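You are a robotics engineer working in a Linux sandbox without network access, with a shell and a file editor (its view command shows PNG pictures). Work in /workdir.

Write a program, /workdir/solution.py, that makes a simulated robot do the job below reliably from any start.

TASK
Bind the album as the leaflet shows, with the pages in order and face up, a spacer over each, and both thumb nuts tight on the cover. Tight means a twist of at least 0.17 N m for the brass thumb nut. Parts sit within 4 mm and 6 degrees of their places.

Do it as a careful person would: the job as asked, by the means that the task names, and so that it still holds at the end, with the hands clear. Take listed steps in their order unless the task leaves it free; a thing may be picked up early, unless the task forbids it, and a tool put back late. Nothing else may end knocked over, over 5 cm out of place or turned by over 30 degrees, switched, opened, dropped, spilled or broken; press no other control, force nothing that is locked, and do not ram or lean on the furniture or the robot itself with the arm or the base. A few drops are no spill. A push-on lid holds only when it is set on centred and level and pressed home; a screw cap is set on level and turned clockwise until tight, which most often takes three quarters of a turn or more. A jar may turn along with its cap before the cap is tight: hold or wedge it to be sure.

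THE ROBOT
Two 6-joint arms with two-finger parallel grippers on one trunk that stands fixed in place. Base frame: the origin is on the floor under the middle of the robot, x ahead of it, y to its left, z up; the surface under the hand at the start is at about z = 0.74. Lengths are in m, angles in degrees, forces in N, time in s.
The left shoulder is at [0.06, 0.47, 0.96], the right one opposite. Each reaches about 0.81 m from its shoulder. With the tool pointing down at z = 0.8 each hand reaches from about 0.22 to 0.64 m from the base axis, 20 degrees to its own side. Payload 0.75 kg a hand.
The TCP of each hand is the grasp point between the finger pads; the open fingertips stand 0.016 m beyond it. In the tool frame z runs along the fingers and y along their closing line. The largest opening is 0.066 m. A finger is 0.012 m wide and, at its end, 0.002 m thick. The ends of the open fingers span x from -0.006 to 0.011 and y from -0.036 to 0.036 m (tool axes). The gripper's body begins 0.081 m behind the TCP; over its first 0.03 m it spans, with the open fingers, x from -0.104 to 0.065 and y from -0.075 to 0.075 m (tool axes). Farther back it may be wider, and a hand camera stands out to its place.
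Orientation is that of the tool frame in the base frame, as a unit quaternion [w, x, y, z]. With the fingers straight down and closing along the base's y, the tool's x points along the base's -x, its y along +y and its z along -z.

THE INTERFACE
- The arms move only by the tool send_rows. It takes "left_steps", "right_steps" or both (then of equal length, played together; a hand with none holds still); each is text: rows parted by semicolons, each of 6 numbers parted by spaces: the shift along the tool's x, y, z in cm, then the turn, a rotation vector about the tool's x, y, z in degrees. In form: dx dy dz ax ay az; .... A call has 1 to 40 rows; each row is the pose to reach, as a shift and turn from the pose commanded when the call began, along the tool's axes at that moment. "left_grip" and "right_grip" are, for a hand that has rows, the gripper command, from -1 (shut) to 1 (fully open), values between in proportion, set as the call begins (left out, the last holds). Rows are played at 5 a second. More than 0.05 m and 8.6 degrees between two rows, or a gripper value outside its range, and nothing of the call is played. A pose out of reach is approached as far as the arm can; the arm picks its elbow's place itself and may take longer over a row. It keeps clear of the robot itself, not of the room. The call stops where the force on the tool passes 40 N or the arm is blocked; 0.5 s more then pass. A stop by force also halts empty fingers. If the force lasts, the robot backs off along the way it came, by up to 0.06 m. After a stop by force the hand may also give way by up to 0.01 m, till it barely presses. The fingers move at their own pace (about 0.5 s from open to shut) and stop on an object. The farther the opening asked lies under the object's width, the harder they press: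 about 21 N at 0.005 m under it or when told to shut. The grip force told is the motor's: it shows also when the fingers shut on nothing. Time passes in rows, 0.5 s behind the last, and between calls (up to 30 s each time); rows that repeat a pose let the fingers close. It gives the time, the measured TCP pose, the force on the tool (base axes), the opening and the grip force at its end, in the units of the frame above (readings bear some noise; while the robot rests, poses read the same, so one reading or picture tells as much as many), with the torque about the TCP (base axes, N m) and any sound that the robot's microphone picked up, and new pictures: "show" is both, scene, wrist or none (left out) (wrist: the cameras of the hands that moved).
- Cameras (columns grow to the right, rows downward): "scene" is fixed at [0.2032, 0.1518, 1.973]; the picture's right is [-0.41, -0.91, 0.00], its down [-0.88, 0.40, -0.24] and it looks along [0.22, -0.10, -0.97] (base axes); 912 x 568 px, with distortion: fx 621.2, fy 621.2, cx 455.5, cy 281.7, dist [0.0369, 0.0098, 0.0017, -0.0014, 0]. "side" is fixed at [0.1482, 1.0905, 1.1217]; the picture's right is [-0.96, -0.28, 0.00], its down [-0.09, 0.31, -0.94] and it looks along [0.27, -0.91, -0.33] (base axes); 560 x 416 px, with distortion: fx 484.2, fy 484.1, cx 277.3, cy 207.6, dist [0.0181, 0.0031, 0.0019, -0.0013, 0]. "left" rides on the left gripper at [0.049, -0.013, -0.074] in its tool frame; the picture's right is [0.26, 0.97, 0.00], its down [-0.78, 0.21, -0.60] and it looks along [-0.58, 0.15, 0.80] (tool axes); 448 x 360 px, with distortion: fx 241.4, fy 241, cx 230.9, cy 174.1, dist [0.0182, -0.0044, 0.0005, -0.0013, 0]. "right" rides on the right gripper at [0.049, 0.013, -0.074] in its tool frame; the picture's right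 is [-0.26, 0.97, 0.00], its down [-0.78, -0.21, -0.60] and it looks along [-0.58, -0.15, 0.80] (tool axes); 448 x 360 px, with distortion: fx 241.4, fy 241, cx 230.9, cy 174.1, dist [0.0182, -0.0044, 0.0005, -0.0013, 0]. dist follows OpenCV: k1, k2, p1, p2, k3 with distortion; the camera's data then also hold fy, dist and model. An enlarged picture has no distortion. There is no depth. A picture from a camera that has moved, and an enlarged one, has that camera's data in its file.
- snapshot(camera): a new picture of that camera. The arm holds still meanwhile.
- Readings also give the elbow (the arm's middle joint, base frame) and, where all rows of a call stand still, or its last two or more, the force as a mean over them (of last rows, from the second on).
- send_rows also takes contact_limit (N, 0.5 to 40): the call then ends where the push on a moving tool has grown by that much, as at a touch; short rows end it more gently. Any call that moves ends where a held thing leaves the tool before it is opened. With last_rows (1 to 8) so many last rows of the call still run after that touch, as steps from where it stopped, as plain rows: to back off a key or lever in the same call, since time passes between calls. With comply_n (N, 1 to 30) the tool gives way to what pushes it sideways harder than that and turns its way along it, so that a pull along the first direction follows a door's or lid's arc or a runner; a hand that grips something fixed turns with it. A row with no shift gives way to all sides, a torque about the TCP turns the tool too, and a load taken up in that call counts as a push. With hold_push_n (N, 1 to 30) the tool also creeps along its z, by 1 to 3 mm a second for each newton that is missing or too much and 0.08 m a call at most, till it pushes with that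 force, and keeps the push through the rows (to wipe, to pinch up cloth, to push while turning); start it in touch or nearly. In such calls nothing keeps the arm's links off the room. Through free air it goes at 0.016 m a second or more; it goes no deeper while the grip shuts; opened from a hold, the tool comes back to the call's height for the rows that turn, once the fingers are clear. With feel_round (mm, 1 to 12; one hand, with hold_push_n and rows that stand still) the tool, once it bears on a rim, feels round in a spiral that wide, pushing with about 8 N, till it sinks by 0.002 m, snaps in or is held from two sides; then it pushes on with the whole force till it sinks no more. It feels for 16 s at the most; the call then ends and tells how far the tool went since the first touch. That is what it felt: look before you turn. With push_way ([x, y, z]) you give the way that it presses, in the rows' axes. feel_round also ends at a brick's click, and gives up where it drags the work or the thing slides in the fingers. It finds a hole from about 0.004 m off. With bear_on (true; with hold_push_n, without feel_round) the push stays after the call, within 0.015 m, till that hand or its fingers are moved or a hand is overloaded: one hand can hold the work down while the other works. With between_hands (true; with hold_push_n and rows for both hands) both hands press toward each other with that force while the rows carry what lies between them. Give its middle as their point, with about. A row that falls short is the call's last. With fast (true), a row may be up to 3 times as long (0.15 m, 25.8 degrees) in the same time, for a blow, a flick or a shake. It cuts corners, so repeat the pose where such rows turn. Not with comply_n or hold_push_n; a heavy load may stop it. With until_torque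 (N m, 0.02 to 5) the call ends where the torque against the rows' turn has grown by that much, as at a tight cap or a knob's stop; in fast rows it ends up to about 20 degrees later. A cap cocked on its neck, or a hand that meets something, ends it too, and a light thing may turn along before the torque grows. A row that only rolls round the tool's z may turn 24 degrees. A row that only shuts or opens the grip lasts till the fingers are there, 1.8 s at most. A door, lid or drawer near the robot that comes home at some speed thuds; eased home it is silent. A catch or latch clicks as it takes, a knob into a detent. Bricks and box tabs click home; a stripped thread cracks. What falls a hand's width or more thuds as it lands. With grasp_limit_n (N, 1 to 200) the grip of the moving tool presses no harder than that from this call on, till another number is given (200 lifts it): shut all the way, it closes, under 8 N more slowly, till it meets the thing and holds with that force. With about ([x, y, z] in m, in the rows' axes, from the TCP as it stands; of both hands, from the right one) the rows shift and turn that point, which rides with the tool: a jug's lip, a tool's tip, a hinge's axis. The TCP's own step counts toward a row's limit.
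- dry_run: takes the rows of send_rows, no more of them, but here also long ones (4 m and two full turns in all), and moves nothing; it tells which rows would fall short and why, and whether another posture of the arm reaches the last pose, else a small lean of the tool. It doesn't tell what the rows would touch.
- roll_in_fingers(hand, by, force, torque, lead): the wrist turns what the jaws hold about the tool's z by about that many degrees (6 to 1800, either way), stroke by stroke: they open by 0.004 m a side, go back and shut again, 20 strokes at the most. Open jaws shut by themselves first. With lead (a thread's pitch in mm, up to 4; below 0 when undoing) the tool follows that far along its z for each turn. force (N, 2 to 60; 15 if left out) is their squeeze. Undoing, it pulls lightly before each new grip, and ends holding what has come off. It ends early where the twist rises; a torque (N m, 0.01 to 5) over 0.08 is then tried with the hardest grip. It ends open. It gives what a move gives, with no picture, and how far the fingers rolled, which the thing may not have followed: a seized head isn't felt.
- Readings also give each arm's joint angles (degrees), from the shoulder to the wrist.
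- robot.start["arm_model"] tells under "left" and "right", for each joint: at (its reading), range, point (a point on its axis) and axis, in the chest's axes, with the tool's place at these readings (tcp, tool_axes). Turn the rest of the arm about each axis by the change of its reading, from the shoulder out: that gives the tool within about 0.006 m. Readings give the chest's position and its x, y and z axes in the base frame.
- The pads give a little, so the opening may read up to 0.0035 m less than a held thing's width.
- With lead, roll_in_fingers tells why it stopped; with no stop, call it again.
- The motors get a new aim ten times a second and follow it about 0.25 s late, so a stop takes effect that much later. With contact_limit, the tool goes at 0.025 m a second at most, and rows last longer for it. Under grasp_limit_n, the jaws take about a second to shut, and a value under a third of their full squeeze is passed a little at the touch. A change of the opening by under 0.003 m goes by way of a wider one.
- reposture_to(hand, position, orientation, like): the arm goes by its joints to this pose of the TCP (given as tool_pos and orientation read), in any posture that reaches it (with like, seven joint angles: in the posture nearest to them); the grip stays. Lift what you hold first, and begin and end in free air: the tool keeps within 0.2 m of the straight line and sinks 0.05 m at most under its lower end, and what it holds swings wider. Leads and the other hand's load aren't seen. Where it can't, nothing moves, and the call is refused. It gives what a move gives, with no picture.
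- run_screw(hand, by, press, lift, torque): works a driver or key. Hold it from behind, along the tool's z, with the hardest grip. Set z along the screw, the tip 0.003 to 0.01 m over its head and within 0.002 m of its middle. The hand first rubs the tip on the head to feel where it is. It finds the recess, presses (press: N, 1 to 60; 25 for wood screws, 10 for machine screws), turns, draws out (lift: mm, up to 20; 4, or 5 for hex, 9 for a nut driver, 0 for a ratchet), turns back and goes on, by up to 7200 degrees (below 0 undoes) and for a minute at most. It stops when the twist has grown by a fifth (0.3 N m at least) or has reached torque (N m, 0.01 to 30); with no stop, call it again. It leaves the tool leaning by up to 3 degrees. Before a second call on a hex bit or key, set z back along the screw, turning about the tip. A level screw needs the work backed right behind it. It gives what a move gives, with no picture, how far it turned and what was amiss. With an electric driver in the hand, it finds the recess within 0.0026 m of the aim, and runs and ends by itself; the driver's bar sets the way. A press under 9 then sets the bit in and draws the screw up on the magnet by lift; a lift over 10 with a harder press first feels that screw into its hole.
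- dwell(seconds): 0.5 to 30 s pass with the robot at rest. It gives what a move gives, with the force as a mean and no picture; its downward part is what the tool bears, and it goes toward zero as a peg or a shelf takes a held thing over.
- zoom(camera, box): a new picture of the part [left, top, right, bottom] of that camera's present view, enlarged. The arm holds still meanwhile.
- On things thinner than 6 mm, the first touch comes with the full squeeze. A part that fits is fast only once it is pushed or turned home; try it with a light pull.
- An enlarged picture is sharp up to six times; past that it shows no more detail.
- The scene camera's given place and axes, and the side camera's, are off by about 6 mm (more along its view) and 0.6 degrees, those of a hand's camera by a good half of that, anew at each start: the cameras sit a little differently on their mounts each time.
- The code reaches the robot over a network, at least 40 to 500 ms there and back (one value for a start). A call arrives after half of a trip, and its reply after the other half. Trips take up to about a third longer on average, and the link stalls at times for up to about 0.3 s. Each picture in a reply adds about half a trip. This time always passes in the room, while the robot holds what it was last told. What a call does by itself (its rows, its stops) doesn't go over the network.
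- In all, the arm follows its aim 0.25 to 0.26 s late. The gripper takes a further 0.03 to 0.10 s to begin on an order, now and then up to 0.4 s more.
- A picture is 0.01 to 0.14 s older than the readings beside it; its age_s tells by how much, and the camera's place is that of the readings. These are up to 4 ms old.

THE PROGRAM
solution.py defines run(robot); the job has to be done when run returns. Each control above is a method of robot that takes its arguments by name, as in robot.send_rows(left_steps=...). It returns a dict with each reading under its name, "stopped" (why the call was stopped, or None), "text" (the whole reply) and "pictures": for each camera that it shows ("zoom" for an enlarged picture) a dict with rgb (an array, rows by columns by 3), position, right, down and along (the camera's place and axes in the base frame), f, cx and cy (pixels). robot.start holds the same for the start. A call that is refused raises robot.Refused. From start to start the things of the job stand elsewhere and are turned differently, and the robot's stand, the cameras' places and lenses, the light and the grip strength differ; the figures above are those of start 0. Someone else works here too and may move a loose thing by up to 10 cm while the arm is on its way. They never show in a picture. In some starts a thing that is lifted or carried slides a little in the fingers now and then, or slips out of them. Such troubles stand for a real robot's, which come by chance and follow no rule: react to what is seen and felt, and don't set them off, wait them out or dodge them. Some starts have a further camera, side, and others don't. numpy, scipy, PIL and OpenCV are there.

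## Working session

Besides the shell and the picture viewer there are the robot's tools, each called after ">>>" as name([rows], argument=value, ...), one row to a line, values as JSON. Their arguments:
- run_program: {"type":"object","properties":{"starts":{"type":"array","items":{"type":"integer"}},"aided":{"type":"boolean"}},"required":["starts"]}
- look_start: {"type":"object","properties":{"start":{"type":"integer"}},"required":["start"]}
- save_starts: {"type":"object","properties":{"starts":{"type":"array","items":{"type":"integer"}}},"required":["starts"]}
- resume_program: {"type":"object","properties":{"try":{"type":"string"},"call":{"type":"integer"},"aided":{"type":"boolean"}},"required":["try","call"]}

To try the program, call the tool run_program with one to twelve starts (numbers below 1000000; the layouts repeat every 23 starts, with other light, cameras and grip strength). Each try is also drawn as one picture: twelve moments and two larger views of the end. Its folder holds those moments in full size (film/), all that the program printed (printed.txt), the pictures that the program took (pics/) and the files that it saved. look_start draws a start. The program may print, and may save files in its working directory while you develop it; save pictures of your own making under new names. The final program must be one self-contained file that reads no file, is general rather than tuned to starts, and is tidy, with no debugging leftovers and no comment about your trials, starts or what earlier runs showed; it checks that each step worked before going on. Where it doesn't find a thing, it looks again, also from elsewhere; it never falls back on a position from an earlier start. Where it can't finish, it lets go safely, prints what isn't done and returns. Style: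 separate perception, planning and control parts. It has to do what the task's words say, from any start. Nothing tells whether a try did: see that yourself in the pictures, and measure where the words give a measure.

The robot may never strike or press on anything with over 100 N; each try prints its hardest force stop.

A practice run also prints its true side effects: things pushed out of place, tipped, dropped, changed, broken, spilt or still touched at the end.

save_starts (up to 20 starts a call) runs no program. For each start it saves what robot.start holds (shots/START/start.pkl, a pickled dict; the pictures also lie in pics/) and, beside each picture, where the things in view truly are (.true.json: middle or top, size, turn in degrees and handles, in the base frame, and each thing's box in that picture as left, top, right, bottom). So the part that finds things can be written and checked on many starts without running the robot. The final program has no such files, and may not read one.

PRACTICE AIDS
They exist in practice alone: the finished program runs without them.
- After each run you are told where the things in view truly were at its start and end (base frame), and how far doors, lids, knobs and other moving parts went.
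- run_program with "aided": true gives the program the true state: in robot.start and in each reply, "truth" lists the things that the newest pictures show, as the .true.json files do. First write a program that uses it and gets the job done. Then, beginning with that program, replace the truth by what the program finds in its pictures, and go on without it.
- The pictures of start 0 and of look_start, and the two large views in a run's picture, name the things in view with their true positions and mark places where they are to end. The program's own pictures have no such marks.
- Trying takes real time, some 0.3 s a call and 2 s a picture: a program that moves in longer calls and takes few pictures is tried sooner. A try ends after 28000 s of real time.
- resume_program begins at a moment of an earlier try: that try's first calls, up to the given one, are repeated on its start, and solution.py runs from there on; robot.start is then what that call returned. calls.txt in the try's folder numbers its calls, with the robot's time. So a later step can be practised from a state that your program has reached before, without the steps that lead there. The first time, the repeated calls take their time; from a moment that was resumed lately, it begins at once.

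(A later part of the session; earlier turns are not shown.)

```bash
cd /workdir; cat dev/src/s2_vision.py dev/src/s3_find.py
```

```text
# =============================================================================
# Perception: cameras and the mat's grid
# =============================================================================

GRID = 0.0254


class View:
    """One picture, with its lens and the camera's pose."""

    def __init__(self, picture, pose=None):
        self.rgb = picture["rgb"].astype(np.float32)
        self.focal = np.array([picture["f"], picture.get("fy", picture["f"])])
        self.centre = np.array([picture["cx"], picture["cy"]])
        self.dist = np.array(picture.get("dist", np.zeros(5)), float)
        self.size = np.array(self.rgb.shape[1::-1])
        self.pose = pose
        if pose is None:
            left, _, right = np.linalg.svd(np.c_[picture["right"], picture["down"], picture["along"]])
            self.pose = shift(*picture["position"])
            self.pose[:3, :3] = left @ right
        self.hidden = np.zeros(self.rgb.shape[:2], np.uint8)
        self.blocks = []

    @property
    def eye(self):
        return place_of(self.pose)

    def project(self, points):
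        local = (np.asarray(points) - self.eye) @ self.pose[:3, :3]
        x, y = (np.clip(local[..., i] / np.maximum(local[..., 2], 1e-3), -2, 2) for i in (0, 1))
        k1, k2, p1, p2, _ = self.dist
        r2 = x * x + y * y
        scale = 1 + k1 * r2 + k2 * r2 * r2
        return self.centre + self.focal * np.stack([x * scale + 2 * p1 * x * y + p2 * (r2 + 2 * x * x),
                                                    y * scale + 2 * p2 * x * y + p1 * (r2 + 2 * y * y)], -1)

    def rays(self, pixels):
        """Lines of sight in the camera's own axes."""
        normal = ((np.asarray(pixels, float) - self.centre) / self.focal).reshape(-1, 1, 2)
        straight = cv2.undistortPoints(normal, np.eye(3), self.dist).reshape(-1, 2)
        return np.c_[straight, np.ones(len(straight))]

    def sees(self, pixels, margin=2):
        inside = ((pixels >= margin) & (pixels <= self.size - 1 - margin)).all(-1)
        at = np.clip(np.round(pixels), 0, self.size - 1).astype(int)
        return inside & (self.hidden[at[..., 1], at[..., 0]] == 0)

    def hide(self, points):
        """Marks the outline of some points as blocked from view."""
        cv2.fillConvexPoly(self.hidden, cv2.convexHull(self.project(points).astype(np.int32)), 1)

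    def behind_blocks(self, points):
        """Which points lie behind one of the blocks, boxes given as (pose, corner, corner) in mm."""
        behind = np.zeros(len(points), bool)
        for pose, *corners in self.blocks:
            start = carry(inverse(pose), points)
            way = carry(inverse(pose), self.eye) - start
            crossings = (np.array(corners)[:, None] * MM - start) / np.where(abs(way) < 1e-9, 1e-9, way)
            behind |= np.maximum(crossings.min(0).max(1), 0) < crossings.max(0).min(1)
        return behind

    def from_above(self, centre, half, pitch, z):
        """A level plane seen from above (columns along x), and what of it is in sight."""
        xs, ys = (np.arange(-n, n + 1) * pitch for n in np.ceil(np.asarray(half) / pitch))
        x, y = np.meshgrid(centre[0] + xs, centre[1] + ys)
        pixels = self.project(np.stack([x, y, np.full_like(x, z)], -1)).astype(np.float32)
        blur = max(0.3, 0.4 * pitch * self.focal[0] / length(self.eye - [*centre[:2], z]))
        image = cv2.remap(cv2.GaussianBlur(self.rgb, (0, 0), blur), pixels, None, cv2.INTER_LINEAR)
        return image, self.sees(pixels), np.array([x[0, 0], y[0, 0]])


def sample(image, pixels):
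    return map_coordinates(image, [pixels[..., 1], pixels[..., 0]], order=1, mode="nearest")


def peak_offset(before, at, after):
    return np.clip(0.5 * (before - after) / np.minimum(before - 2 * at + after, -1e-9), -1, 1)


def thin_lines(view):
    """Pixels, normals and strengths of faint bright lines on a plain grey ground."""
    grey = view.rgb.mean(2)
    level = np.log(grey + 8)
    y, x = np.mgrid[-10:11, -10:11]
    angles = np.arange(16) * np.pi / 16
    responses = []
    for angle in angles:
        across = (x * np.cos(angle) + y * np.sin(angle)) / 1.1
        bell = np.exp(-across ** 2 / 2 - (y * np.cos(angle) - x * np.sin(angle)) ** 2 / 32)
        kernel = (1 - across ** 2) * bell
        kernel -= bell * kernel.sum() / bell.sum()
        responses.append(cv2.filter2D(level, -1, (2 * kernel / abs(kernel).sum()).astype(np.float32)))
    responses = np.array(responses)
    best = responses.max(0)
    smooth = cv2.GaussianBlur(level, (0, 0), 1.0)
    colour = cv2.GaussianBlur(view.rgb, (0, 0), 1.5)
    window = np.ones((9, 9))
    plain = ((np.ptp(colour, axis=2) < 0.3 * (colour.max(2) + 8)) & (grey < 170) & (view.hidden == 0)
             & (cv2.dilate(smooth, window) - cv2.erode(smooth, window) < 0.42))
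    plain[:5] = plain[-5:] = plain[:, :5] = plain[:, -5:] = False
    noise = 1.48 * np.median(abs(responses[::4][:, plain])) if plain.any() else 1.0
    rows, columns = np.nonzero(plain & (best > max(3.2 * noise, 0.012)))
    index, strength = responses[:, rows, columns].argmax(0), best[rows, columns]
    angle = (index + peak_offset(responses[index - 1, rows, columns], strength,
                                 responses[(index + 1) % 16, rows, columns])) * np.pi / 16
    pixels, normals = np.c_[columns, rows], np.c_[np.cos(angle), np.sin(angle)]
    before, after = sample(best, pixels - normals), sample(best, pixels + normals)
    step = abs(sample(smooth, pixels - 3 * normals) - sample(smooth, pixels + 3 * normals))
    keep = (strength > before) & (strength > after) & (step < 1.2 * strength)
    pixels = pixels + normals * peak_offset(before, strength, after)[:, None]
    return pixels[keep], normals[keep], np.minimum(strength[keep], 0.08)


def pose_from_grid(view):
    """The camera's true turn and height from the mat's grid, or None if too little shows."""
    pixels, normals, weight = thin_lines(view)
    if len(pixels) < 200:
        return None
    rays = view.rays(pixels)
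    axes = view.pose[:3, :3]
    steep = unit(rays) @ axes[2] < -0.3
    rays, normals, weight = rays[steep], normals[steep], weight[steep]
    planes = unit(np.cross(rays, np.c_[-normals[:, 1], normals[:, 0], 0 * weight]))
    for spread in np.repeat([0.15, 0.1, 0.06, 0.04, 0.04], 3):
        turned = planes @ axes.T
        across = (abs(turned[:, 0]) <= abs(turned[:, 1])).astype(int)
        along = np.eye(3)[1 - across]
        miss = (turned * along).sum(1)
        step = solve(np.cross(turned, along), -miss, weight / (1 + (miss / spread) ** 2) ** 2, 1e-3)
        axes = turn(*np.degrees(step))[:3, :3] @ axes
    good = abs(miss) < 0.12
    rays, across, weight = rays[good], across[good], weight[good]
    sight, normal = rays @ axes.T, np.eye(3)[across]
    slope = -(sight * normal).sum(1) / sight[:, 2]
    spots = sight[:, :2] / sight[:, 2:] * (view.eye[2] - TABLE)
    away = length(spots - np.median(spots[sight[:, 2] <= np.median(sight[:, 2])], axis=0))
    near = weight / (1 + (away / 0.15) ** 4)
    heights = view.eye[2] - TABLE + np.arange(-0.02, 0.02, 0.0005)
    comb = (near * np.exp(2j * np.pi * np.outer(heights, slope) / GRID)) @ normal[:, :2]
    best = abs(comb).sum(1).argmax()
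    eye = np.r_[-np.angle(comb[best]) / (2 * np.pi) * GRID, heights[best]]
    for spread, extent in np.repeat([(3, 0.15), (2, 0.2), (1.5, 0.3), (1, 0.5), (0.6, 1), (0.5, 1)], 2, axis=0):
        sight = rays @ axes.T
        ahead = (sight * normal).sum(1)
        line = np.round((eye[across] - ahead * eye[2] / sight[:, 2]) / GRID) * GRID
        plane = normal * eye[2] + np.outer(line - eye[across], UP)
        scale = view.focal[0] / length((plane @ axes)[:, :2])
        miss = (plane * sight).sum(1) * scale
        slopes = np.c_[np.cross(sight, plane), -sight[:, 2:] * normal[:, :2], ahead] * scale[:, None]
        step = solve(slopes, -miss, weight / (1 + (away / extent) ** 4) / (1 + (miss / spread) ** 2) ** 2, 1.0)
        axes, eye = turn(*np.degrees(step[:3]))[:3, :3] @ axes, eye + step[3:]
    close = abs(miss) < 0.6
    view.grid_info = (int(close.sum()), round(close.mean(), 2), np.bincount(across[close], minlength=2))  # DEV
    if close.mean() < 0.5 or np.bincount(across[close], minlength=2).min() < 60:
        return None
    pose = shift(*view.eye[:2], TABLE + eye[2])
    pose[:3, :3] = axes
    return pose


def solve(slopes, values, weights, damping):
    """Weighted least squares."""
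    normal = slopes.T @ (slopes * weights[:, None]) + damping * np.eye(slopes.shape[1])
    return np.linalg.solve(normal, slopes.T @ (weights * values))


# =============================================================================
# Perception: fitting outlines to edges
# =============================================================================

def trace(view, outline, pose):
    """The outline's points in sight: places, pixels and normals in the picture."""
    points, tangents, facing = outline.seen_from(carry(inverse(pose), view.eye))
    points, tangents = carry(pose, points), tangents @ pose[:3, :3].T
    pixels = view.project(points)
    along = unit(view.project(points + 0.1 * MM * tangents) - pixels)
    keep = facing & view.sees(pixels) & ~view.behind_blocks(points)
    return points[keep], pixels[keep], np.c_[along[:, 1], -along[:, 0]][keep]


def edge_profiles(image, pixels, normals, steps):
    """How fast the colour changes along each normal, and how distinct that is, from 0 to 1."""
    tangents = np.c_[-normals[:, 1], normals[:, 0]]
    reach = np.r_[steps[0] - (steps[1] - steps[0]), steps, steps[-1] + (steps[1] - steps[0])]
    lines = pixels[:, None] + normals[:, None] * reach[:, None]
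    colour = sum(cv2.remap(image, (lines + side * tangents[:, None]).astype(np.float32), None,
                           cv2.INTER_CUBIC, borderMode=cv2.BORDER_REPLICATE) for side in (-1.5, 0, 1.5)) / 3
    change = length(colour[:, 2:] - colour[:, :-2]) / (2 * (steps[1] - steps[0]))
    return change, change / (change + 0.04 * (colour[:, 1:-1].mean(2) + 40))


def seek_outline(view, outline, pose, reach):
    """Shifts an outline, by up to three reaches along x, y and z, to where it meets most edges."""
    points, pixels, normals = trace(view, outline, pose)
    if len(points) < 12:
        return pose
    slopes = np.stack([((view.project(points + way * MM) - pixels) * normals).sum(1) / MM for way in np.eye(3)])
    pitch = 1.5 / abs(slopes).max(1)
    shifts = np.stack(np.meshgrid(*(step * np.arange(-(far // step), far // step + 1)
                                    for far, step in zip(reach, pitch))), -1).reshape(-1, 3)
    limit = int(np.dot(reach, abs(slopes)).max()) + 2
    _, sharp = edge_profiles(cv2.GaussianBlur(view.rgb, (0, 0), 1.2), pixels, normals, np.arange(-limit, limit + 1.0))
    score = sum(profile[np.round(shifts @ slope).astype(int) + limit] for profile, slope in zip(sharp, slopes.T))
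    return shift(*shifts[(score / len(points) - 0.03 * (length(shifts) / max(reach)) ** 2).argmax()]) @ pose


def fit_outline(view, outline, pose, doubt, reaches=(6, 4, 2.5, 1.5, 1.5)):
    """Lays an outline on the picture's edges.

    doubt is how far the pose given may be off (three shifts, three turns).
    Gives the pose and the share of the outline that lies on an edge.
    """
    image = cv2.GaussianBlur(view.rgb, (0, 0), 0.8)
    start, doubt, share = pose, np.asarray(doubt, float), 0.0
    for reach in reaches:
        points, pixels, normals = trace(view, outline, pose)
        if len(points) < 12:
            return start, 0.0
        steps = np.arange(-2 * reach, 2 * reach + 0.1, 0.5)
        change, sharp = edge_profiles(image, pixels, normals, steps)
        peaks = np.zeros_like(sharp)
        peaks[:, 1:-1] = sharp[:, 1:-1] * (change[:, 1:-1] >= np.maximum(change[:, :-2], change[:, 2:]))
        at = np.clip((peaks ** 2 * np.exp(-(steps / reach) ** 2 / 2)).argmax(1), 1, len(steps) - 2)
        each = np.arange(len(at))
        found = steps[at] + 0.5 * peak_offset(change[each, at - 1], change[each, at], change[each, at + 1])
        strength = peaks[each, at]
        local = carry(inverse(pose), points)
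        slopes = np.stack([((view.project(carry(displaced(pose, 1e-3 * way), local)) - pixels)
                            * normals).sum(1) * 1e3 for way in np.diag(doubt)], 1)
        rows, pull = np.r_[slopes, np.eye(6)], offset(pose, start) / doubt
        miss = found
        for spread in (2 * reach, reach, reach / 2, reach / 3):
            weight = 2 * strength ** 2 / (1 + (miss / spread) ** 2) ** 2
            step = solve(rows, np.r_[found, pull], np.r_[weight, np.ones(6)], 0.0)
            miss = found - slopes @ step
        pose = displaced(pose, step * doubt)
        share = np.mean((abs(miss) < 1.0) & (strength > 0.3))
    return pose, share


# =============================================================================
# Perception: finding parts
# =============================================================================

class Thing:
    """A part and where it lies."""

    def __init__(self, kind, pose, score=1.0):
        self.kind, self.pose, self.score = kind, pose, score

    @property
    def middle(self):
        return carry(self.pose, self.kind.middle)

    @property
    def footprint(self):
        return carry(self.pose, np.c_[self.kind.body, 0 * self.kind.body[:, 0]])[:, :2]


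def features(rgb):
    """Brightness and two colour differences, on a log scale."""
    r, g, b = np.moveaxis(np.log(np.asarray(rgb, np.float32) + 20), -1, 0)
    return np.stack([(r + g + b) / 3, 1.6 * (r - g), 1.1 * (b - g)])


def template(kind, yaw, pitch):
    """A part from above with a rim of mat, and the mask of both."""
    half = int((kind.radius + 8 * MM) / pitch) + 1
    fine = 3
    size = (2 * half + 1) * fine
    image, mask = np.full((size, size, 3), MAT, np.uint8), np.zeros((size, size), np.uint8)
    axes = turn(z=yaw)[:2, :2]

    def corners(polygon):
        return [np.round(((polygon - kind.middle[:2]) @ axes.T / pitch * fine + size // 2) * 8).astype(np.int32)]

    for polygon, colour in kind.paint:
        cv2.fillPoly(image, corners(polygon * MM), colour, cv2.LINE_AA, 3)
    cv2.fillPoly(mask, corners(kind.body), 255, shift=3)
    cv2.polylines(mask, corners(kind.body), True, 255, int(14 * MM / pitch * fine), shift=3)
    image, mask = (cv2.resize(a, None, fx=1 / fine, fy=1 / fine, interpolation=cv2.INTER_AREA) for a in (image, mask))
    return features(cv2.GaussianBlur(image, (0, 0), 0.5)), mask.astype(np.float32) / 255


def search(view, kind, centre, half, yaws=None, count=1, z=TABLE):
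    """The best matches of a kind whose middle lies in a box round a centre, best first."""
    pitch = min(4 * MM, kind.radius / 8, np.ptp(kind.body, axis=0).min() / 8)
    if yaws is None:
        yaws = np.arange(0, max(kind.period, 1), 7.5)
    border = int((kind.radius + 8 * MM) / pitch) + 1
    image, seen, corner = view.from_above(centre, np.asarray(half) + border * pitch, pitch, z + kind.thickness)
    shape = [cv2.getOptimalDFTSize(n) for n in seen.shape]
    rows, columns = (n - 2 * border for n in seen.shape)
    picture = features(image)
    picture = (picture - features(MAT)[:, None, None]) * seen
    spectra = rfft2(np.r_[picture, [(picture ** 2).sum(0), seen]].astype(np.float32), shape)
    best, best_yaw = np.full((rows, columns), -1.0), np.zeros((rows, columns))
    for yaw in yaws:
        model, mask = template(kind, yaw, pitch)
        model = model - features(MAT)[:, None, None]
        own = rfft2(np.r_[model * mask, [(model ** 2).sum(0) * mask, mask]], shape).conj()
        sums = irfft2(np.r_[spectra * own[4], own[:4] * spectra[4], [(spectra[:3] * own[:3]).sum(0)]],
                      shape)[:, :rows, :columns]
        area = np.maximum(sums[4], 1.0)
        spread = np.maximum(sums[3] - (sums[:3] ** 2).sum(0) / area, 0) + 0.01 * area
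        own_spread = np.maximum(sums[8] - (sums[5:8] ** 2).sum(0) / area, 0) + 0.01 * area
        match = (sums[9] - (sums[:3] * sums[5:8]).sum(0) / area) / np.sqrt(spread * own_spread)
        match -= 0.12 * length(np.moveaxis(sums[:3] - sums[5:8], 0, -1) * [0.5, 1, 1]) / area
        match *= np.minimum(1, area / mask.sum() / 0.6)
        best_yaw[match > best] = yaw
        best = np.maximum(best, match)
    found = []
    for _ in range(count):
        row, column = np.unravel_index(best.argmax(), best.shape)
        middle = corner + pitch * (np.array([column, row]) + border)
        found.append(Thing(kind, flat(*middle, best_yaw[row, column], z) @ shift(*-kind.middle), best[row, column]))
        body = (found[-1].footprint - corner) / pitch - border
        cv2.fillPoly(best, [np.round(body).astype(np.int32)], -1.0)
    return found


def overlap(first, second):
    """The share of the smaller of two footprints that the other covers."""
    hulls = [cv2.convexHull(thing.footprint.astype(np.float32) / MM) for thing in (first, second)]
    return cv2.intersectConvexConvex(*hulls)[0] / min(map(cv2.contourArea, hulls))


class Table:
    """The mat's extent and the leaflet's stand, from a picture of the whole table."""

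    PITCH = 4 * MM

    def __init__(self, view):
        image, seen, self.corner = view.from_above((0.55, 0.0), (0.45, 0.85), self.PITCH, TABLE)
        look = features(image)
        xs, ys = (self.corner[i] + self.PITCH * np.arange(seen.shape[1 - i]) for i in (0, 1))
        inner = np.outer(abs(ys) < 0.5, abs(xs - 0.52) < 0.18) & seen
        dim = inner & (look[0] < np.percentile(look[0][inner], 60))
        look -= np.median(look[:, dim], axis=1)[:, None, None]
        mat = (look[0] < 0.6) & (np.hypot(look[1], look[2]) < 0.22)
        along_x = mat[abs(ys) < 0.5].mean(0)
        along_y = mat[:, (xs > 0.35) & (xs < 0.8)].mean(1)
        self.near = xs[(along_x < 0.1) & (xs < 0.45)].max(initial=0.2)
        self.right = ys[(along_y < 0.1) & (ys < -0.4)].max(initial=-0.7)
        self.left = ys[(along_y < 0.1) & (ys > 0.4)].min(initial=0.7)
        on_mat = np.outer((ys > self.right + 0.02) & (ys < self.left - 0.02), xs > self.near + 0.25)
        bright = cv2.morphologyEx((on_mat & seen & (look[0] > 0.5)).astype(np.uint8), cv2.MORPH_OPEN, np.ones((3, 3)))
        blob = max(cv2.findContours(bright, cv2.RETR_EXTERNAL, cv2.CHAIN_APPROX_SIMPLE)[0], key=cv2.contourArea)
        self.leaflet = cv2.convexHull(blob)[:, 0] * self.PITCH + self.corner

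    def holds(self, points, margin=0.0):
        x, y = points[..., 0], points[..., 1]
        return (x > self.near + margin) & (y > self.right + margin) & (y < self.left - margin)


def distance_to(polygon, points):
    """About how far points lie outside a convex polygon; below 0 inside."""
    hull = cv2.convexHull(polygon.astype(np.float32))[:, 0].astype(float)
    sides = unit(np.roll(hull, -1, 0) - hull)
    normals = np.c_[sides[:, 1], -sides[:, 0]]
    return (points[..., :2] @ normals.T - (hull * normals).sum(1)).max(-1)


def survey(view, table, wanted, known=()):
    """Looks for parts all over the table, except where known things lie."""
    centre = (table.near + 0.27, (table.left + table.right) / 2)
    half = (0.29, (table.left - table.right) / 2 + 0.02)
    candidates = [thing for kind in dict.fromkeys(wanted)
                  for thing in search(view, kind, centre, half, count=KIT.count(kind) * 3 + 1)]
    wanted, found = list(wanted), []
    for thing in sorted(candidates, key=lambda thing: -thing.score - 2 * thing.kind.radius):
        if (thing.kind in wanted and thing.score > 0.5 and distance_to(table.leaflet, thing.middle) > 0
                and table.holds(thing.middle, -0.02)
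                and all(overlap(thing, other) < 0.5 for other in found + list(known))):
            thing.pose = fit_outline(view, thing.kind.outline, thing.pose, LYING, (2, 1.5, 1))[0]
            wanted.remove(thing.kind)
            found.append(thing)
    return found


LYING = (4 * MM, 4 * MM, 0.3 * MM, 0.2, 0.2, 4.0)
UNSURE = (4 * MM, 4 * MM, 3 * MM, 2.0, 2.0, 4.0)


def camera_mount(view, opening):
    """Where a hand's camera truly sits, from a view, in the hand's frame, of its fingers."""
    outline = finger_outline(opening)
    _, pixels, normals = trace(view, outline, np.eye(4))
    dark = cv2.GaussianBlur(np.minimum(view.rgb.max(2), 110), (0, 0), 2)
    points = outline.rows[:, :3]
    steps = np.arange(-12, 12.1, 0.75) * MM
    shifts = np.array(list(itertools.product(steps, steps, steps[::4])))
    pixels = view.project(points + shifts[:, None])
    contrast = abs(sample(dark, pixels + 3 * normals) - sample(dark, pixels - 3 * normals)).sum(1)
    fingers, share = fit_outline(view, outline, shift(*shifts[contrast.argmax()]), [3 * MM] * 3 + [0.15] * 3)
    return inverse(fingers) @ view.pose, share
```

```bash
cd /workdir; cat dev/src/s4_plan.py dev/src/s5_arm.py
```

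```text
# =============================================================================
# Planning
# =============================================================================

WORKER, WATCHER = "right", "left"
LINKAGES = {side: Linkage(side) for side in (WORKER, WATCHER)}
WIDEST = 66 * MM
CARRY = 0.10


class Grasp:
    """A way to hold a part: the hand's pose in the part's frame."""

    def __init__(self, kind, grip, flip, tilt):
        point, way, self.width = grip
        self.tilt = tilt
        self.askew = kind is SPACER and way != 0
        self.opening = min(WIDEST, self.width + (30 if kind is BACK else 18) * MM)
        lift = (0.7 + 5 * abs(np.sin(np.radians(tilt)))) * MM
        self.hold = shift(*(point + lift * UP)) @ turn(z=way - 90 + flip) @ turn(y=tilt) @ DOWN
        self.cost = (tilt / 20) ** 2 + abs(tilt) / 20 + abs(np.sin(np.radians(way))) * (12 if self.askew else 0.5)


def grasps_of(kind, steepest=40):
    return [Grasp(kind, grip, flip, tilt) for grip in kind.grips for flip in (0, 180)
            for tilt in (0, -10, 10, -18, 18, -26, 26, -33, -40) if abs(tilt) <= steepest]


def strain(side, hands):
    """How awkward it is to work at hand poses; infinite where they are out of reach."""
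    linkage = LINKAGES[side]
    slack = np.minimum(linkage.slack(hands), linkage.slack(raised(hands, CARRY)) + 4) - 8
    q = linkage.joints(hands)
    cost = 2 / (1 + np.maximum(slack, 0) / 4) + abs(q[..., 5]) / 200 + abs(q[..., 3]) / 60
    return np.where(slack > 0, cost, np.inf)


def points_on(thing):
    """Points on the top of a thing, and along the posts of the back."""
    kind = thing.kind
    rim = Outline().loop(kind.body / MM, kind.thickness / MM, 6).rows[:, :3]
    top = kind.outline.rows[kind.outline.rows[:, 2] > kind.thickness + MM, :3]
    posts = [[0, y * MM, z] for y in POSTS for z in np.arange(-0.03, POST_TOP + 0.005, 0.008) if kind is BACK]
    return carry(thing.pose, np.r_[rim, top, np.reshape(posts, (-1, 3))])


def touches(hand, opening, points, margin):
    """Whether the gripper comes near any of some points."""
    x, y, z = carry(inverse(hand), points).T
    depth = -z
    fingers = ((depth > -MM) & (depth < 0.1) & (abs(y) < opening / 2 + 3 * MM + np.minimum(0.6 * depth, 0.028) + margin)
               & (x > -6 * MM - 0.37 * np.minimum(depth, 0.062) - margin)
               & (x < 6 * MM + 0.22 * np.minimum(depth, 0.05) + margin))
    body = (depth > 0.088 - margin) & (x > -0.107 - margin) & (x < 0.065 + margin) & (abs(y) < 0.075 + margin)
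    return (fingers | body).any()


class Planner:
    """Chooses grasps and free spots among the things on the table."""

    def __init__(self, table, things):
        self.table, self.things = table, things

    def clear_for(self, hand, grasp, thing, ignore=()):
        """Whether the gripper has room at a pose, with the thing lying in it."""
        points = [points_on(other) for other in self.things if other is not thing and other not in ignore]
        if thing.kind is BACK:
            other_post = [[0, -grasp.hold[1, 3], z] for z in np.arange(0.02, POST_TOP + 0.005, 0.008)]
            points.append(carry(hand @ inverse(grasp.hold), other_post))
        corners = carry(hand, [[x, y, z] for x in (-0.107, 0.065) for y in (-0.075, 0.075) for z in (-0.097, -0.14)]
                        + [[0, y, 0] for y in (-0.04, 0.04)])
        corners[:, 0] -= 0.45 * (corners[:, 2] - TABLE)
        return (distance_to(self.table.leaflet, corners).min() > 8 * MM
                and not touches(hand, grasp.opening, np.concatenate(points + [np.zeros((0, 3))]), 5 * MM))

    def ways_to_pick(self, side, thing, steepest=40):
        """The grasps with which an arm can take a thing, with their costs, best first."""
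        grasps = grasps_of(thing.kind, steepest)
        costs = strain(side, thing.pose @ np.array([grasp.hold for grasp in grasps]))
        ways = [(cost + grasp.cost, grasp) for cost, grasp in zip(costs, grasps)
                if cost < np.inf and self.clear_for(thing.pose @ grasp.hold, grasp, thing)]
        return sorted(ways, key=lambda way: way[0])

    def spots(self, kind):
        """Poses all over the near half of the table."""
        xs = self.table.near + np.arange(0.02, 0.42, 0.015)
        ys = np.arange(self.table.right + 0.03, self.table.left - 0.03, 0.02)
        turns = np.array([turn(z=yaw) @ shift(*-kind.middle) for yaw in range(0, 360, 30 if kind is NUT else 15)])
        return (np.array([shift(x, y, TABLE) for x in xs for y in ys])[:, None] @ turns).reshape(-1, 4, 4)

    @staticmethod
    def gaps(kind, poses, polygon):
        """How far a part at each pose stays from a convex polygon."""
        body = cv2.convexHull(cv2.boxPoints(cv2.minAreaRect(kind.body.astype(np.float32))))[:, 0]
        ours = np.c_[body, np.zeros(4), np.ones(4)] @ poses.transpose(0, 2, 1)
        theirs = (np.c_[polygon, 0 * polygon[:, 0] + TABLE] - poses[:, None, :3, 3]) @ poses[:, :3, :3]

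        def beyond(convex, points):
            hull = cv2.convexHull(convex.astype(np.float32))[:, 0].astype(float)
            sides = unit(np.roll(hull, -1, 0) - hull)
            normals = np.c_[sides[:, 1], -sides[:, 0]]
            return ((points[..., :2] @ normals.T).min(1) - (hull * normals).sum(1)).max(1)

        return np.maximum(beyond(polygon, ours), beyond(body, theirs))

    def free_spots(self, thing, poses, reserved):
        """Of some poses, those on the table and off reserved ground, and what lies at each."""
        kind = thing.kind
        corners = np.c_[kind.body, 0 * kind.body[:, 0], 1 + 0 * kind.body[:, 0]] @ poses.transpose(0, 2, 1)
        poses = poses[self.table.holds(corners, 0.012 if kind.radius < 0.06 else 0.0).all(1)]
        room = (30 if kind is NUT else 20) * MM
        for polygon in [self.table.leaflet] + [other.footprint for other in reserved]:
            poses = poses[self.gaps(kind, poses, polygon) > room + 15 * MM]
        others = [other for other in self.things if other is not thing and other not in reserved]
        gaps = np.array([self.gaps(kind, poses, other.footprint) for other in others]).reshape(len(others), len(poses))
        return poses, others, gaps.T - room

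    def hop(self, thing, worth, reserved=(), poses=None, may_clear=True):
        """The best single pick and place: (side, grasp, pose, things to clear away first).

        worth gives the cost of leaving the thing at each of some poses.
        """
        poses, others, gaps = self.free_spots(thing, self.spots(thing.kind) if poses is None else poses, reserved)
        blocked = gaps < 0
        cost = (np.where(blocked, 8.0 if may_clear else np.inf, 0).sum(1)
                + 0.5 * np.exp(-np.maximum(gaps, 0) / 0.01).sum(1))
        poses, blocked, cost = (values[cost < 30] for values in (poses, blocked, cost))
        cost = cost + worth(poses) + 0.5 * length(poses[:, :2, 3] - thing.pose[:2, 3])
        best = np.argsort(cost)[:3000]
        poses, blocked, cost = (values[best[cost[best] < np.inf]] for values in (poses, blocked, cost))
        ways = [(side, grasp, pick) for side in LINKAGES for pick, grasp in self.ways_to_pick(side, thing)[:30]]
        totals = np.array([pick + cost + strain(side, poses @ grasp.hold) for side, grasp, pick in ways])
        for rank in np.argsort(totals, axis=None)[:200]:
            way, spot = np.unravel_index(rank, totals.shape)
            side, grasp, _ = ways[way]
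            in_the_way = [other for other, hit in zip(others, blocked[spot]) if hit]
            if totals[way, spot] < np.inf and self.clear_for(poses[spot] @ grasp.hold, grasp, thing, in_the_way):
                return side, grasp, poses[spot], in_the_way
        return None

    def sites(self):
        """Poses of the back at which one arm can bind while the other watches, and their costs."""
        poses = np.array([flat(self.table.near + x, y, yaw) for x in np.arange(0.07, 0.24, 0.01)
                          for y in np.arange(-0.25, -0.139, 0.01) for yaw in (-90, -80, -70, -60)])
        reach = length(poses[:, :2, 3] - LINKAGES[WORKER].shoulder[:2])
        cost = ((reach - 0.45) / 0.04) ** 2 + [watch_pose(pose)[1] for pose in poses]
        return poses[cost < 6], cost[cost < 6]


def watch_pose(album):
    """Where the watching hand holds its camera to see the posts from the spine's side, and the cost."""
    sight = shift(0, 0, POST_TOP - 0.012)
    camera = turn(y=90 + 35) @ shift(z=-0.28) @ turn(y=17) @ turn(z=14.85) @ shift(-0.0464, 0.013, 0.0896)
    offsets = np.array([0, -10, 10, -20, 20])
    hands = np.array([album @ sight @ turn(z=angle) @ camera for angle in offsets])
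    slack = LINKAGES[WATCHER].slack(hands) - 8
    cost = np.where(slack > 0, 2 / (1 + np.maximum(slack, 0) / 4), np.inf) + (offsets / 20) ** 2
    return hands[cost.argmin()], cost.min()


def threading_grasps(kind, album):
    """The grasps with which the worker can put a part on the posts, and their costs."""
    grasps = [grasp for grasp in grasps_of(kind, 0 if kind is NUT else 10) if not grasp.askew]
    costs = strain(WORKER, raised(album, 0.01) @ np.array([grasp.hold for grasp in grasps]))
    return [(cost + 2 * grasp.cost, grasp) for cost, grasp in zip(costs, grasps) if cost < np.inf]


def pick_cost(grasps, poses):
    """The least cost at which the worker takes a part from each pose with one of some grasps."""
    return np.min([cost + strain(WORKER, poses @ grasp.hold) for cost, grasp in grasps], axis=0)


# =============================================================================
# Control: one arm
# =============================================================================

class Arm:
    """Moves one hand to true poses, against sag, friction and reading errors."""

    def __init__(self, robot, side):
        self.robot, self.side = robot, side
        self.linkage = Linkage(side)
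        self.reply = robot.start
        self.command = self.reading
        self.error = np.zeros(6)
        self.errors = []
        self.trim = np.zeros(6)
        self.mount = (shift(*-place_of(TIP)) @ shift(0.049, 0.013 * self.linkage.mirror, -0.0736)
                      @ turn(z=90 + 14.85 * self.linkage.mirror) @ turn(x=-36.65))

    def read(self, name):
        return self.reply[f"{self.side}_{name}"]

    @property
    def reading(self):
        w, x, y, z = self.read("orientation")
        pose = shift(*self.read("tool_pos"))
        pose[:3, :3] = Rotation.from_quat([x, y, z, w]).as_matrix()
        return pose @ TIP

    @property
    def q(self):
        return self.linkage.joints(self.reading)

    @property
    def pose(self):
        """Where the hand truly is, as far as known."""
        return displaced(self.reading, self.error)

    def correct(self, pose):
        """Takes a pose that a camera measured as the truth."""
        self.error = offset(self.reading, pose)
        self.errors.append((self.q, self.error))

    def expect_error(self, pose):
        """The reading error to expect at a pose, from the nearest postures seen."""
        if not self.errors:
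            return np.zeros(6)
        postures, errors = map(np.array, zip(*self.errors))
        distance = length((postures - self.linkage.joints(pose)) * [1, 1, 1, 1, 1, 0.15])
        weight = np.linspace(1, 2, len(errors)) / (distance + 3) ** 4
        return weight @ errors / (weight.sum() + 1 / 60 ** 4)

    def send(self, commands, grip=None, **options):
        """Plays a list of commanded poses and gives the reply."""
        if "show" in options:
            commands = commands + commands[-1:]
        if grip is not None:
            options[f"{self.side}_grip"] = float(np.clip(grip / 0.033 - 1, -1, 1))
        for first in range(0, len(commands), 40):
            batch = commands[first:first + 40]
            steps = [TIP @ inverse(self.command) @ pose @ inverse(TIP) for pose in batch]
            rows = [np.r_[100 * place_of(step), turn_of(step)] for step in steps]
            text = "; ".join(" ".join(f"{value:.4f}" for value in row) for row in rows)
            self.reply = self.robot.send_rows(**{f"{self.side}_steps": text}, **options)
            self.command = batch[-1]
            if self.reply["stopped"]:
                say("stopped", self.side, self.reply["text"])  # DEV
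                least, most = self.linkage.play(self.q)
                self.command = self.linkage.hand(self.q - (least + most) / 2)
                raise Trouble(f"the {self.side} arm was stopped: {self.reply['stopped']}")
        if length(place_of(self.reading) - place_of(self.command)) > 0.035:
            say("short", self.side, self.reply["text"])  # DEV
            raise Trouble(f"the {self.side} arm fell short")
        return self.reply

    def aim_for(self, pose, start):
        """The command that brings the joints from start to rest at a true pose."""
        q = self.linkage.joints(displaced(pose, -self.error))
        least, most = self.linkage.play(q)
        way = np.clip((q - start) / 0.25, -1, 1)
        return self.linkage.hand(q - (least + most) / 2 + way * (most - least) / 2)

    def line(self, start, end, step=0.03):
        change = offset(start, end)
        rows = int(max(length(change[:3]) / step, length(change[3:]) / 8)) + 1
        return [displaced(start, change * (row + 1) / rows) for row in range(rows)]

    def arc(self, start, end, step=0.03):
        """Rows that swing about the shoulder and keep the wrist within its range."""
        centre = self.linkage.shoulder * [1, 1, 0]
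        ends = []
        for pose in (start, end):
            x, y, z = place_of(pose) - centre
            ends.append(np.r_[self.linkage.joints(pose), np.hypot(x, y), np.arctan2(y, x), z])
        rows = int(length(place_of(end) - place_of(start)) / step) + 1
        while True:
            poses = [start]
            for between in np.linspace(*ends, rows + 1)[1:-1]:
                pose = self.linkage.hand(between[:6])
                radius, bearing, z = between[6:]
                pose[:3, 3] = centre + [radius * np.cos(bearing), radius * np.sin(bearing), z]
                poses.append(pose)
            poses.append(end)
            changes = np.array([offset(a, b) for a, b in zip(poses, poses[1:])])
            excess = max(length(changes[:, :3]).max() / (1.2 * step), length(changes[:, 3:]).max() / 8)
            if excess <= 1:
                return poses[1:]
            rows = int(rows * excess) + 1

    def move(self, *poses, step=0.03, **options):
        """Goes through true poses, all near the present posture, on straight lines."""
        commands, q = [self.command], self.q
        for pose in poses:
            commands += self.line(commands[-1], self.aim_for(pose, q), step)
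            q = self.linkage.joints(displaced(pose, -self.error))
        return self.send(commands[1:], **options)

    def travel(self, *poses, **options):
        """Goes through true poses that may lie far apart."""
        commands, q = [self.command], self.q
        for pose in poses:
            self.error = self.expect_error(pose)
            commands += self.arc(commands[-1], self.aim_for(pose, q))
            q = self.linkage.joints(displaced(pose, -self.error))
        return self.send(commands[1:], **options)

    def aim_from_above(self, pose):
        """Joint angles at a true pose, the aims that bring them there while sinking, and a run-up to these."""
        q, below = (self.linkage.joints(displaced(raised(pose, z), -self.error)) for z in (0, -0.01))
        least, most = self.linkage.play(q)
        way = np.where((below - q) * [0, 1, 1, 0, 1, 0] < 0, -1, 1)
        aim = q - np.where(way > 0, least, most) + self.trim
        return q, aim, aim - way * (most - least + 0.5)

    def settle(self, pose, learning=0.4):
        """Sinks to a true pose, each joint always coming from the same side, and learns from the miss."""
        q, aim, run_up = self.aim_from_above(pose)
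        command, run_up = self.linkage.hand(aim), raised(self.linkage.hand(run_up), 3 * MM)
        self.send(self.line(self.command, run_up, 0.02) + [run_up] + self.line(run_up, command, 0.005) + [command])
        self.trim = self.trim + learning * np.clip(q - self.q, -1, 1)

    def sink(self, start, end, step=0.004, **options):
        """Goes on from one true pose to a lower one, with the joints loaded as they are."""
        aim = self.linkage.joints(self.command) + self.aim_from_above(end)[1] - self.aim_from_above(start)[1]
        commands = self.line(self.command, self.linkage.hand(aim), step)
        return self.send(commands + commands[-1:], **options)

    def reposture(self, pose):
        """Goes to a pose by the joints; this also tells the commanded pose anew."""
        tool = pose @ inverse(TIP)
        x, y, z, w = Rotation.from_matrix(tool[:3, :3]).as_quat()
        self.reply = self.robot.reposture_to(hand=self.side, position=place_of(tool).tolist(),
                                             orientation=[float(v) for v in (w, x, y, z)])
        self.command = pose
        self.error = self.expect_error(pose)

    def set_grip(self, opening, rows=3, **options):
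        return self.send([self.command] * rows, grip=opening, **options)

    def view(self, picture=None):
        """The hand camera's view, with the fingers masked."""
        view = View(picture or self.reply["pictures"][self.side], self.pose @ self.mount)
        for side in (1, -1):
            view.hide(carry(self.pose, finger_corners(self.read("opening"), side)))
        return view

    def take_bearings(self):
        """Corrects the hand's pose by the mat's grid in the newest picture; gives the view."""
        view = self.view()
        camera = pose_from_grid(view)
        if camera is not None:
            hand = camera @ inverse(self.mount)
            hand[:2, 3] = self.reading[:2, 3]
            self.correct(hand)
            view.pose = self.pose @ self.mount
        view.gridded = camera is not None
        return view
```

```bash
cd /workdir; cat dev/src/s6_job.py dev/src/s7_bind.py
```

```text
# =============================================================================
# Control: handling parts on the table
# =============================================================================

class Bench:
    """Both arms, the table and the loose parts on it."""

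    def __init__(self, robot):
        self.robot = robot
        self.arms = {side: Arm(robot, side) for side in LINKAGES}
        self.loose, self.things = list(KIT), []
        self.album = self.table = self.scene = self.planner = None
        self.map_errors = []

    def set_up(self):
        """Calibrates the hand cameras against the wall and maps the table."""
        for arm in self.arms.values():
            for pitch in (80, 95, 65):
                arm.reposture(shift(0.40, arm.linkage.shoulder[1], 1.15) @ turn(y=-pitch) @ DOWN)
                picture = self.robot.zoom(camera=arm.side, box=[110, 55, 350, 248])["pictures"]["zoom"]
                mount, share = camera_mount(View(picture, arm.mount), arm.read("opening"))
                if share > 0.8:
                    arm.mount = mount
                    break
            arm.reposture(self.berth(arm))
        view = View(self.robot.snapshot(camera="scene")["pictures"]["scene"])
        camera = pose_from_grid(view)
        self.scene = view.pose = view.pose if camera is None else camera
        self.table = Table(view)
        self.map_things(view)

    @staticmethod
    def berth(arm):
        side = -arm.linkage.mirror
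        return shift(0.12, 0.78 * side, 0.97) @ turn(z=80 * side) @ DOWN

    def park(self, *sides):
        for side in sides or self.arms:
            arm = self.arms[side]
            if length(place_of(arm.pose) - place_of(self.berth(arm))) > 0.04:
                self.travel(arm, self.berth(arm), grip=WIDEST)

    def map_things(self, view=None):
        """Finds the loose parts with the scene camera."""
        if view is None:
            self.park()
            bias = np.median(self.map_errors, axis=0) if self.map_errors else (0, 0)
            view = View(self.robot.snapshot(camera="scene")["pictures"]["scene"], shift(*bias) @ self.scene)
        known = [self.album] if self.album else []
        self.things = survey(view, self.table, self.loose, known) + known
        self.planner = Planner(self.table, self.things)
        say("map", len(self.things), [(t.kind.name, round(t.score, 2)) for t in self.things if t.score < 0.65])  # DEV
        note("map", view=view, things=[(t.kind.name, t.pose, t.score) for t in self.things])  # DEV

    def travel(self, arm, goal, height=CARRY, **options):
        """Rises, swings over the table clear of the posts and the leaflet, and sinks to a pose."""
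        def aloft(pose):
            return raised(pose, max(0.0, TABLE + height - pose[2, 3]))

        def drawn_back(pose):
            near = 0.14 - distance_to(self.table.leaflet, place_of(pose))
            return [shift(x=-near) @ aloft(pose)] if near > 0.02 else []

        route = [aloft(arm.pose)] if arm.pose[2, 3] < TABLE + height - 5 * MM else []
        route += drawn_back(arm.pose) + drawn_back(goal) + [aloft(goal)]
        return arm.travel(*route, *([goal] if goal[2, 3] < TABLE + height - MM else []), **options)

    def look(self, arm, thing, spread):
        """Places a thing anew from the hand camera's newest picture."""
        view = arm.take_bearings()
        kind = thing.kind
        yaws = yaw_of(thing.pose) + np.arange(-12, 13, 3) if kind.period else [yaw_of(thing.pose)]
        match = search(view, kind, thing.middle, (spread, spread), yaws)[0]
        pose, share = fit_outline(view, kind.outline, match.pose, LYING if view.gridded else UNSURE, (4, 2.5, 1.5, 1.5))
        say("look", arm.side, kind.name, "grid", view.gridded, "match %.2f share %.2f" % (match.score, share), "moved", mmdeg(offset(thing.pose, pose)), "err", mmdeg(arm.error)[2:])  # DEV
        note("look", view=view, kind=kind.name, pose=pose, match=match.pose, before=thing.pose, q=arm.q, error=arm.error, side=arm.side)  # DEV
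        if match.score + share < 1.0:
            raise Trouble(f"the {kind.name} is not where it was")
        thing.pose = pose

    def pick(self, arm, thing, grasp):
        """Takes a thing in the hand, guided by the hand's camera."""
        if arm.side == WATCHER or thing.middle[1] > -0.24:
            self.park(WORKER if arm.side == WATCHER else WATCHER)
        far, near = (0.11, 0.06) if thing.kind is BACK else (0.08, 0.03)
        self.travel(arm, thing.pose @ grasp.hold @ shift(z=-far), grip=WIDEST, show="wrist")
        self.look(arm, thing, 0.03)
        arm.move(thing.pose @ grasp.hold @ shift(z=-near), show="wrist")
        self.look(arm, thing, 0.008)
        goal = thing.pose @ grasp.hold
        arm.move(goal @ shift(z=-0.016), grip=grasp.opening)
        say("above off", mmdeg(offset(goal @ shift(z=-0.016), arm.pose)))  # DEV
        arm.move(goal, step=0.01)
        say("grasp off", mmdeg(offset(goal, arm.pose)))  # DEV
        arm.set_grip(0.0, rows=4)
        say("closed", arm.read("opening"), arm.read("finger_force"), "off", mmdeg(offset(goal, arm.pose)))  # DEV
        if not self.holds(arm, grasp):
            raise Trouble(f"the fingers missed the {thing.kind.name}")
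        return inverse(thing.pose) @ arm.pose

    @staticmethod
    def holds(arm, grasp):
        return arm.read("opening") > (1.0 * MM if grasp.width < 10 * MM else 16 * MM)

    def place(self, arm, thing, grasp, pose):
        """Carries the held thing to a pose on the table and lets go."""
        goal = pose @ grasp.hold
        self.travel(arm, raised(goal, 0.02))
        arm.move(raised(goal, -1.5 * MM), step=0.01)
        say("placed", arm.read("opening"), mmdeg(offset(goal, arm.pose)))  # DEV
        arm.set_grip(grasp.opening)
        arm.move(raised(goal, 0.03))
        thing.pose = pose

    def shift_thing(self, thing, worth, reserved=(), poses=None, may_clear=True):
        """One pick and place toward poses of low cost; clears the spot first. False if there is none."""
        reserved = list(reserved) + ([self.album] if self.album and self.album not in reserved else [])
        hop = self.planner.hop(thing, worth, reserved, poses, may_clear)
        if hop is None:
            return False
        side, grasp, pose, in_the_way = hop
        say("hop", thing.kind.name, side, "tilt", grasp.tilt, np.round(thing.middle[:2], 3), "->", np.round(pose[:2, 3], 3), round(yaw_of(pose)), [t.kind.name for t in in_the_way])  # DEV
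        site = pose if thing.kind is BACK and poses is not None else None
        for other in in_the_way:
            if not self.shift_thing(other, self.handy(other.kind, site, 4), reserved + [Thing(thing.kind, pose)], may_clear=False):
                raise Trouble(f"there is no room for the {other.kind.name}")
        self.pick(self.arms[side], thing, grasp)
        self.place(self.arms[side], thing, grasp, pose)
        return True

    def handy(self, kind, site=None, middle=0.0):
        """The cost of poses for a part that the worker is to take next."""
        if kind is BACK:
            grasps = [(grasp.cost, grasp) for grasp in grasps_of(BACK, 10)]
        else:
            grasps = threading_grasps(kind, self.album.pose if self.album else flat(0.42, -0.19, -80) if site is None else site)

        def worth(poses):
            spots = poses[:, :3, :3] @ kind.middle + poses[:, :3, 3]
            far = length(spots[:, :2] - LINKAGES[WORKER].shoulder[:2])
            near = far < 0.68
            cost = 4 + 12 * far
            cost[near] = np.minimum(cost[near], pick_cost(sorted(grasps, key=lambda way: way[0])[:12], poses[near]))
            return cost + middle * ((abs(spots[:, 1]) < 0.14) & (spots[:, 0] < 0.5))
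        return worth

    def the(self, kind):
        """The loose thing of a kind that lies nearest to the worker."""
        things = [thing for thing in self.things if thing.kind is kind and thing is not self.album]
        if not things:
            raise Trouble(f"no {kind.name} is in sight")
        return min(things, key=lambda thing: length(thing.middle - LINKAGES[WORKER].shoulder))

    def set_out_back(self):
        """Brings the back to where both arms can work on it."""
        sites, costs = self.planner.sites()
        for _ in range(4):
            back = self.the(BACK)
            if self.shift_thing(back, lambda poses: costs[length(poses[:, None, :2, 3] - sites[:, :2, 3]).argmin(1)], poses=sites):
                self.album = back
                self.loose.remove(BACK)
                return
            if not self.shift_thing(back, self.handy(BACK)):
                break
        raise Trouble("the back cannot be brought within reach")

    def fetch(self, kind):
        """Gets a part of a kind into the worker's hand, held so that it can go on the posts."""
        grasps = threading_grasps(kind, self.album.pose)
        for _ in range(4):
            ways = [(cost + strain(WORKER, thing.pose @ grasp.hold), index, grasp)
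                    for index, thing in enumerate(self.things) if thing.kind is kind for cost, grasp in grasps]
            for cost, index, grasp in sorted(ways, key=lambda way: way[0]):
                thing = self.things[index]
                if cost < np.inf and self.planner.clear_for(thing.pose @ grasp.hold, grasp, thing):
                    say("fetch", kind.name, "tilt", grasp.tilt, "cost %.1f" % cost)  # DEV
                    return thing, grasp, self.pick(self.arms[WORKER], thing, grasp)
            if not self.shift_thing(self.the(kind), self.handy(kind)):
                break
        raise Trouble(f"the {kind.name} cannot be brought within reach")


# =============================================================================
# Perception: watching the posts
# =============================================================================

class Watch:
    """The watcher's camera, which tells where a part is on or over the posts."""

    def __init__(self, bench):
        self.bench, self.arm = bench, bench.arms[WATCHER]
        self.album = bench.album.pose
        self.wide = self.fix = self.post = None

    def take_post(self, count):
        """Brings the camera to the posts, unless it is there, and finds them."""
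        hand = watch_pose(self.album)[0]
        for _ in range(3):
            miss = offset(hand, self.arm.pose)
            if self.post is self.arm.command and length(miss[:3]) < 0.015 and length(miss[3:]) < 3:
                break
            self.bench.travel(self.arm, hand, grip=WIDEST, show="wrist")
            self.wide = self.arm.take_bearings()
            self.post = self.arm.command
            self.fix = self.wide.pose @ inverse(View(self.arm.reply["pictures"][WATCHER]).pose)
            share = self.find_album(self.wide, count, 16 * MM)
            say("post", self.wide.gridded, "%.2f" % share, mmdeg(self.arm.error)[2:], mmdeg(offset(self.bench.album.pose, self.album)))  # DEV
            note("post", view=self.wide, album=self.album, count=count)  # DEV

    def close_up(self):
        corners = self.wide.project(carry(self.album, [[-0.016, 0, 0], [0.14, 0, POST_TOP + 0.01]]))
        middle, half = corners.mean(0), (np.ptp(corners[:, 1]) / 2 + 5) * np.array([1.245, 1])
        box = [int(value) for value in np.r_[middle - half, middle + half].clip(0)]
        view = View(self.bench.robot.zoom(camera=WATCHER, box=box)["pictures"]["zoom"])
        self.wide.pose = view.pose = self.fix @ view.pose
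        return view

    def find_album(self, view, count, reach):
        """Finds the album by all its edges, then the posts finely; gives the share of edges met."""
        others, pose = view.blocks, flat(*self.album[:2, 3], yaw_of(self.album))

        def stack_at(pose):
            view.blocks = others + [block(kind, pose @ shift(z=level_of(index)), -0.3)
                                    for index, kind in enumerate(STACK[:count])]
            return pose

        whole, core = album_outline(count, True), album_outline(count, False)
        pose = seek_outline(view, whole, stack_at(pose), (reach, reach, 0))
        pose, share = fit_outline(view, whole, stack_at(pose), (2 * MM, 2 * MM, 0.5 * MM, 0.15, 0.15, 2), (4, 2.5, 1.5))
        self.rough = pose  # DEV
        self.album, _ = fit_outline(view, core, stack_at(pose), [0.3 * MM] * 3 + [0.05, 0.05, 0.2], (2, 1.5, 1.5))
        return share

    def locate(self, kind, guess, count, reach, held=True):
        """The pose of a part in the album's frame."""
        view = self.close_up()
        before = self.album  # DEV
        if held:
            x = kind.grips[0][0][0] / MM
            view.blocks = [(self.album @ guess, (x - 25, -20, kind.thickness / MM + 0.5), (x + 25, 20, 90))]
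        pose = seek_outline(view, kind.outline, self.album @ guess, (reach, reach, reach / 2))
        lean = 0.3 if kind is SPACER else 1.5
        pose, share = fit_outline(view, kind.outline, pose, (3 * MM, 3 * MM, 3 * MM, lean, lean, 1.5), (5, 3, 2, 1.5, 1.5))
        view.blocks.append(block(kind, pose, 1))
        album_share = self.find_album(view, count, 3 * MM)
        note("sight", view=view, kind=kind.name, part=pose, album=self.album, before=before, guess=guess, count=count, reading=self.bench.arms[WORKER].reading, held=held, blocks=view.blocks)  # DEV
        say("sight", kind.name, "share %.2f %.2f" % (share, album_share), "rel", np.round(offset(np.eye(4), inverse(self.album) @ pose) * [1e3, 1e3, 1e3, 1, 1, 1], 2), "surprise", mmdeg(offset(guess, inverse(self.album) @ pose)), "album", mmdeg(offset(before, self.album)), "rough", mmdeg(offset(self.album, self.rough))[:3])  # DEV
        return inverse(self.album) @ pose


# =============================================================================
# Control: binding
# =============================================================================

class Binder:
    """Threads parts on the posts."""

    HOVER, PLUNGE = 2.5 * MM, 8 * MM

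    def __init__(self, bench):
        self.bench, self.arm = bench, bench.arms[WORKER]
        self.watch = Watch(bench)
        self.count = 0
        self.between = None
        self.hold = None
        self.bias = np.zeros(3)

    @property
    def album(self):
        return self.bench.album.pose

    @property
    def top(self):
        return level_of(self.count)

    @property
    def held(self):
        """The held part's pose in the album's frame."""
        return inverse(self.album) @ self.arm.pose @ inverse(self.hold)

    def hand_for(self, pose):
        return self.album @ pose @ self.hold

    def follow_album(self):
        """Carries the watcher's measure of the album over to the worker."""
        seen = self.watch.album
        if self.between is None:
            self.between = self.album[:2, 3] - seen[:2, 3]
        self.bench.album.pose = flat(*seen[:2, 3] + self.between, yaw_of(seen))

    def measure(self, kind, reach):
        pose = self.watch.locate(kind, self.held, self.count, reach)
        self.follow_album()
        self.assume(pose)
        return pose

    def assume(self, pose):
        self.hold = inverse(self.album @ pose) @ self.arm.pose

    def line_up(self, goal):
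        """Settles just over the posts until both holes are well placed."""
        holes = np.array([[0, y * MM, 0] for y in POSTS])
        for attempt in range(12):
            self.arm.settle(self.hand_for(goal))
            miss = length((carry(self.held, holes) - carry(goal, holes))[:, :2]).max()
            say("  settle", np.round(offset(goal, self.held) * [1e3, 1e3, 1e3, 1, 1, 1], 2))  # DEV
            if miss < (0.4 + 0.03 * attempt) * MM:
                break

    def thread(self, kind):
        thing, grasp, self.hold = self.bench.fetch(kind)
        self.bench.travel(self.arm, self.hand_for(shift(z=POST_TOP + 0.014)), show="wrist" if kind is SPACER else "none")
        if kind is SPACER:
            self.arm.take_bearings()
        self.watch.take_post(self.count)
        self.follow_album()
        expected = self.held
        self.assume(shift(*self.bias) @ expected)
        self.bias = place_of(self.measure(kind, 8 * MM)) - place_of(expected)
        for x, y in ((0, 0), (0, 0), (0.8, 0), (-0.8, 0), (0, 0.7), (0, -0.7), (1.5, 0), (-1.5, 0)):
            self.arm.settle(self.hand_for(shift(z=POST_TOP + 6 * MM)), 0.8)
            self.measure(kind, 3 * MM)
            goal = shift(x * MM, y * MM, POST_TOP + self.HOVER)
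            self.line_up(goal)
            self.arm.sink(self.hand_for(goal), self.hand_for(raised(goal, -self.PLUNGE)), 0.002)
            pose = self.measure(kind, 4 * MM)
            if carry(pose, [[0, y * MM, 0] for y in POSTS])[:, 2].max() < POST_TOP - 2 * MM:
                break
        else:
            raise Trouble(f"the {kind.name} does not go on the posts")
        checkpoint("threaded " + kind.name, self)  # DEV
        self.arm.sink(self.arm.pose, self.hand_for(shift(z=self.top + 2 * MM)), 0.008)
        self.measure(kind, 4 * MM)
        self.arm.sink(self.arm.pose, self.hand_for(shift(z=self.top - 0.5 * MM)))
        self.arm.set_grip(grasp.opening)
        self.arm.move(raised(self.arm.pose, POST_TOP + 0.025 - self.top))
        self.watch.locate(kind, shift(z=self.top), self.count, 3 * MM, held=False)
        self.count += 1
        self.bench.things.remove(thing)
        self.bench.loose.remove(kind)
```

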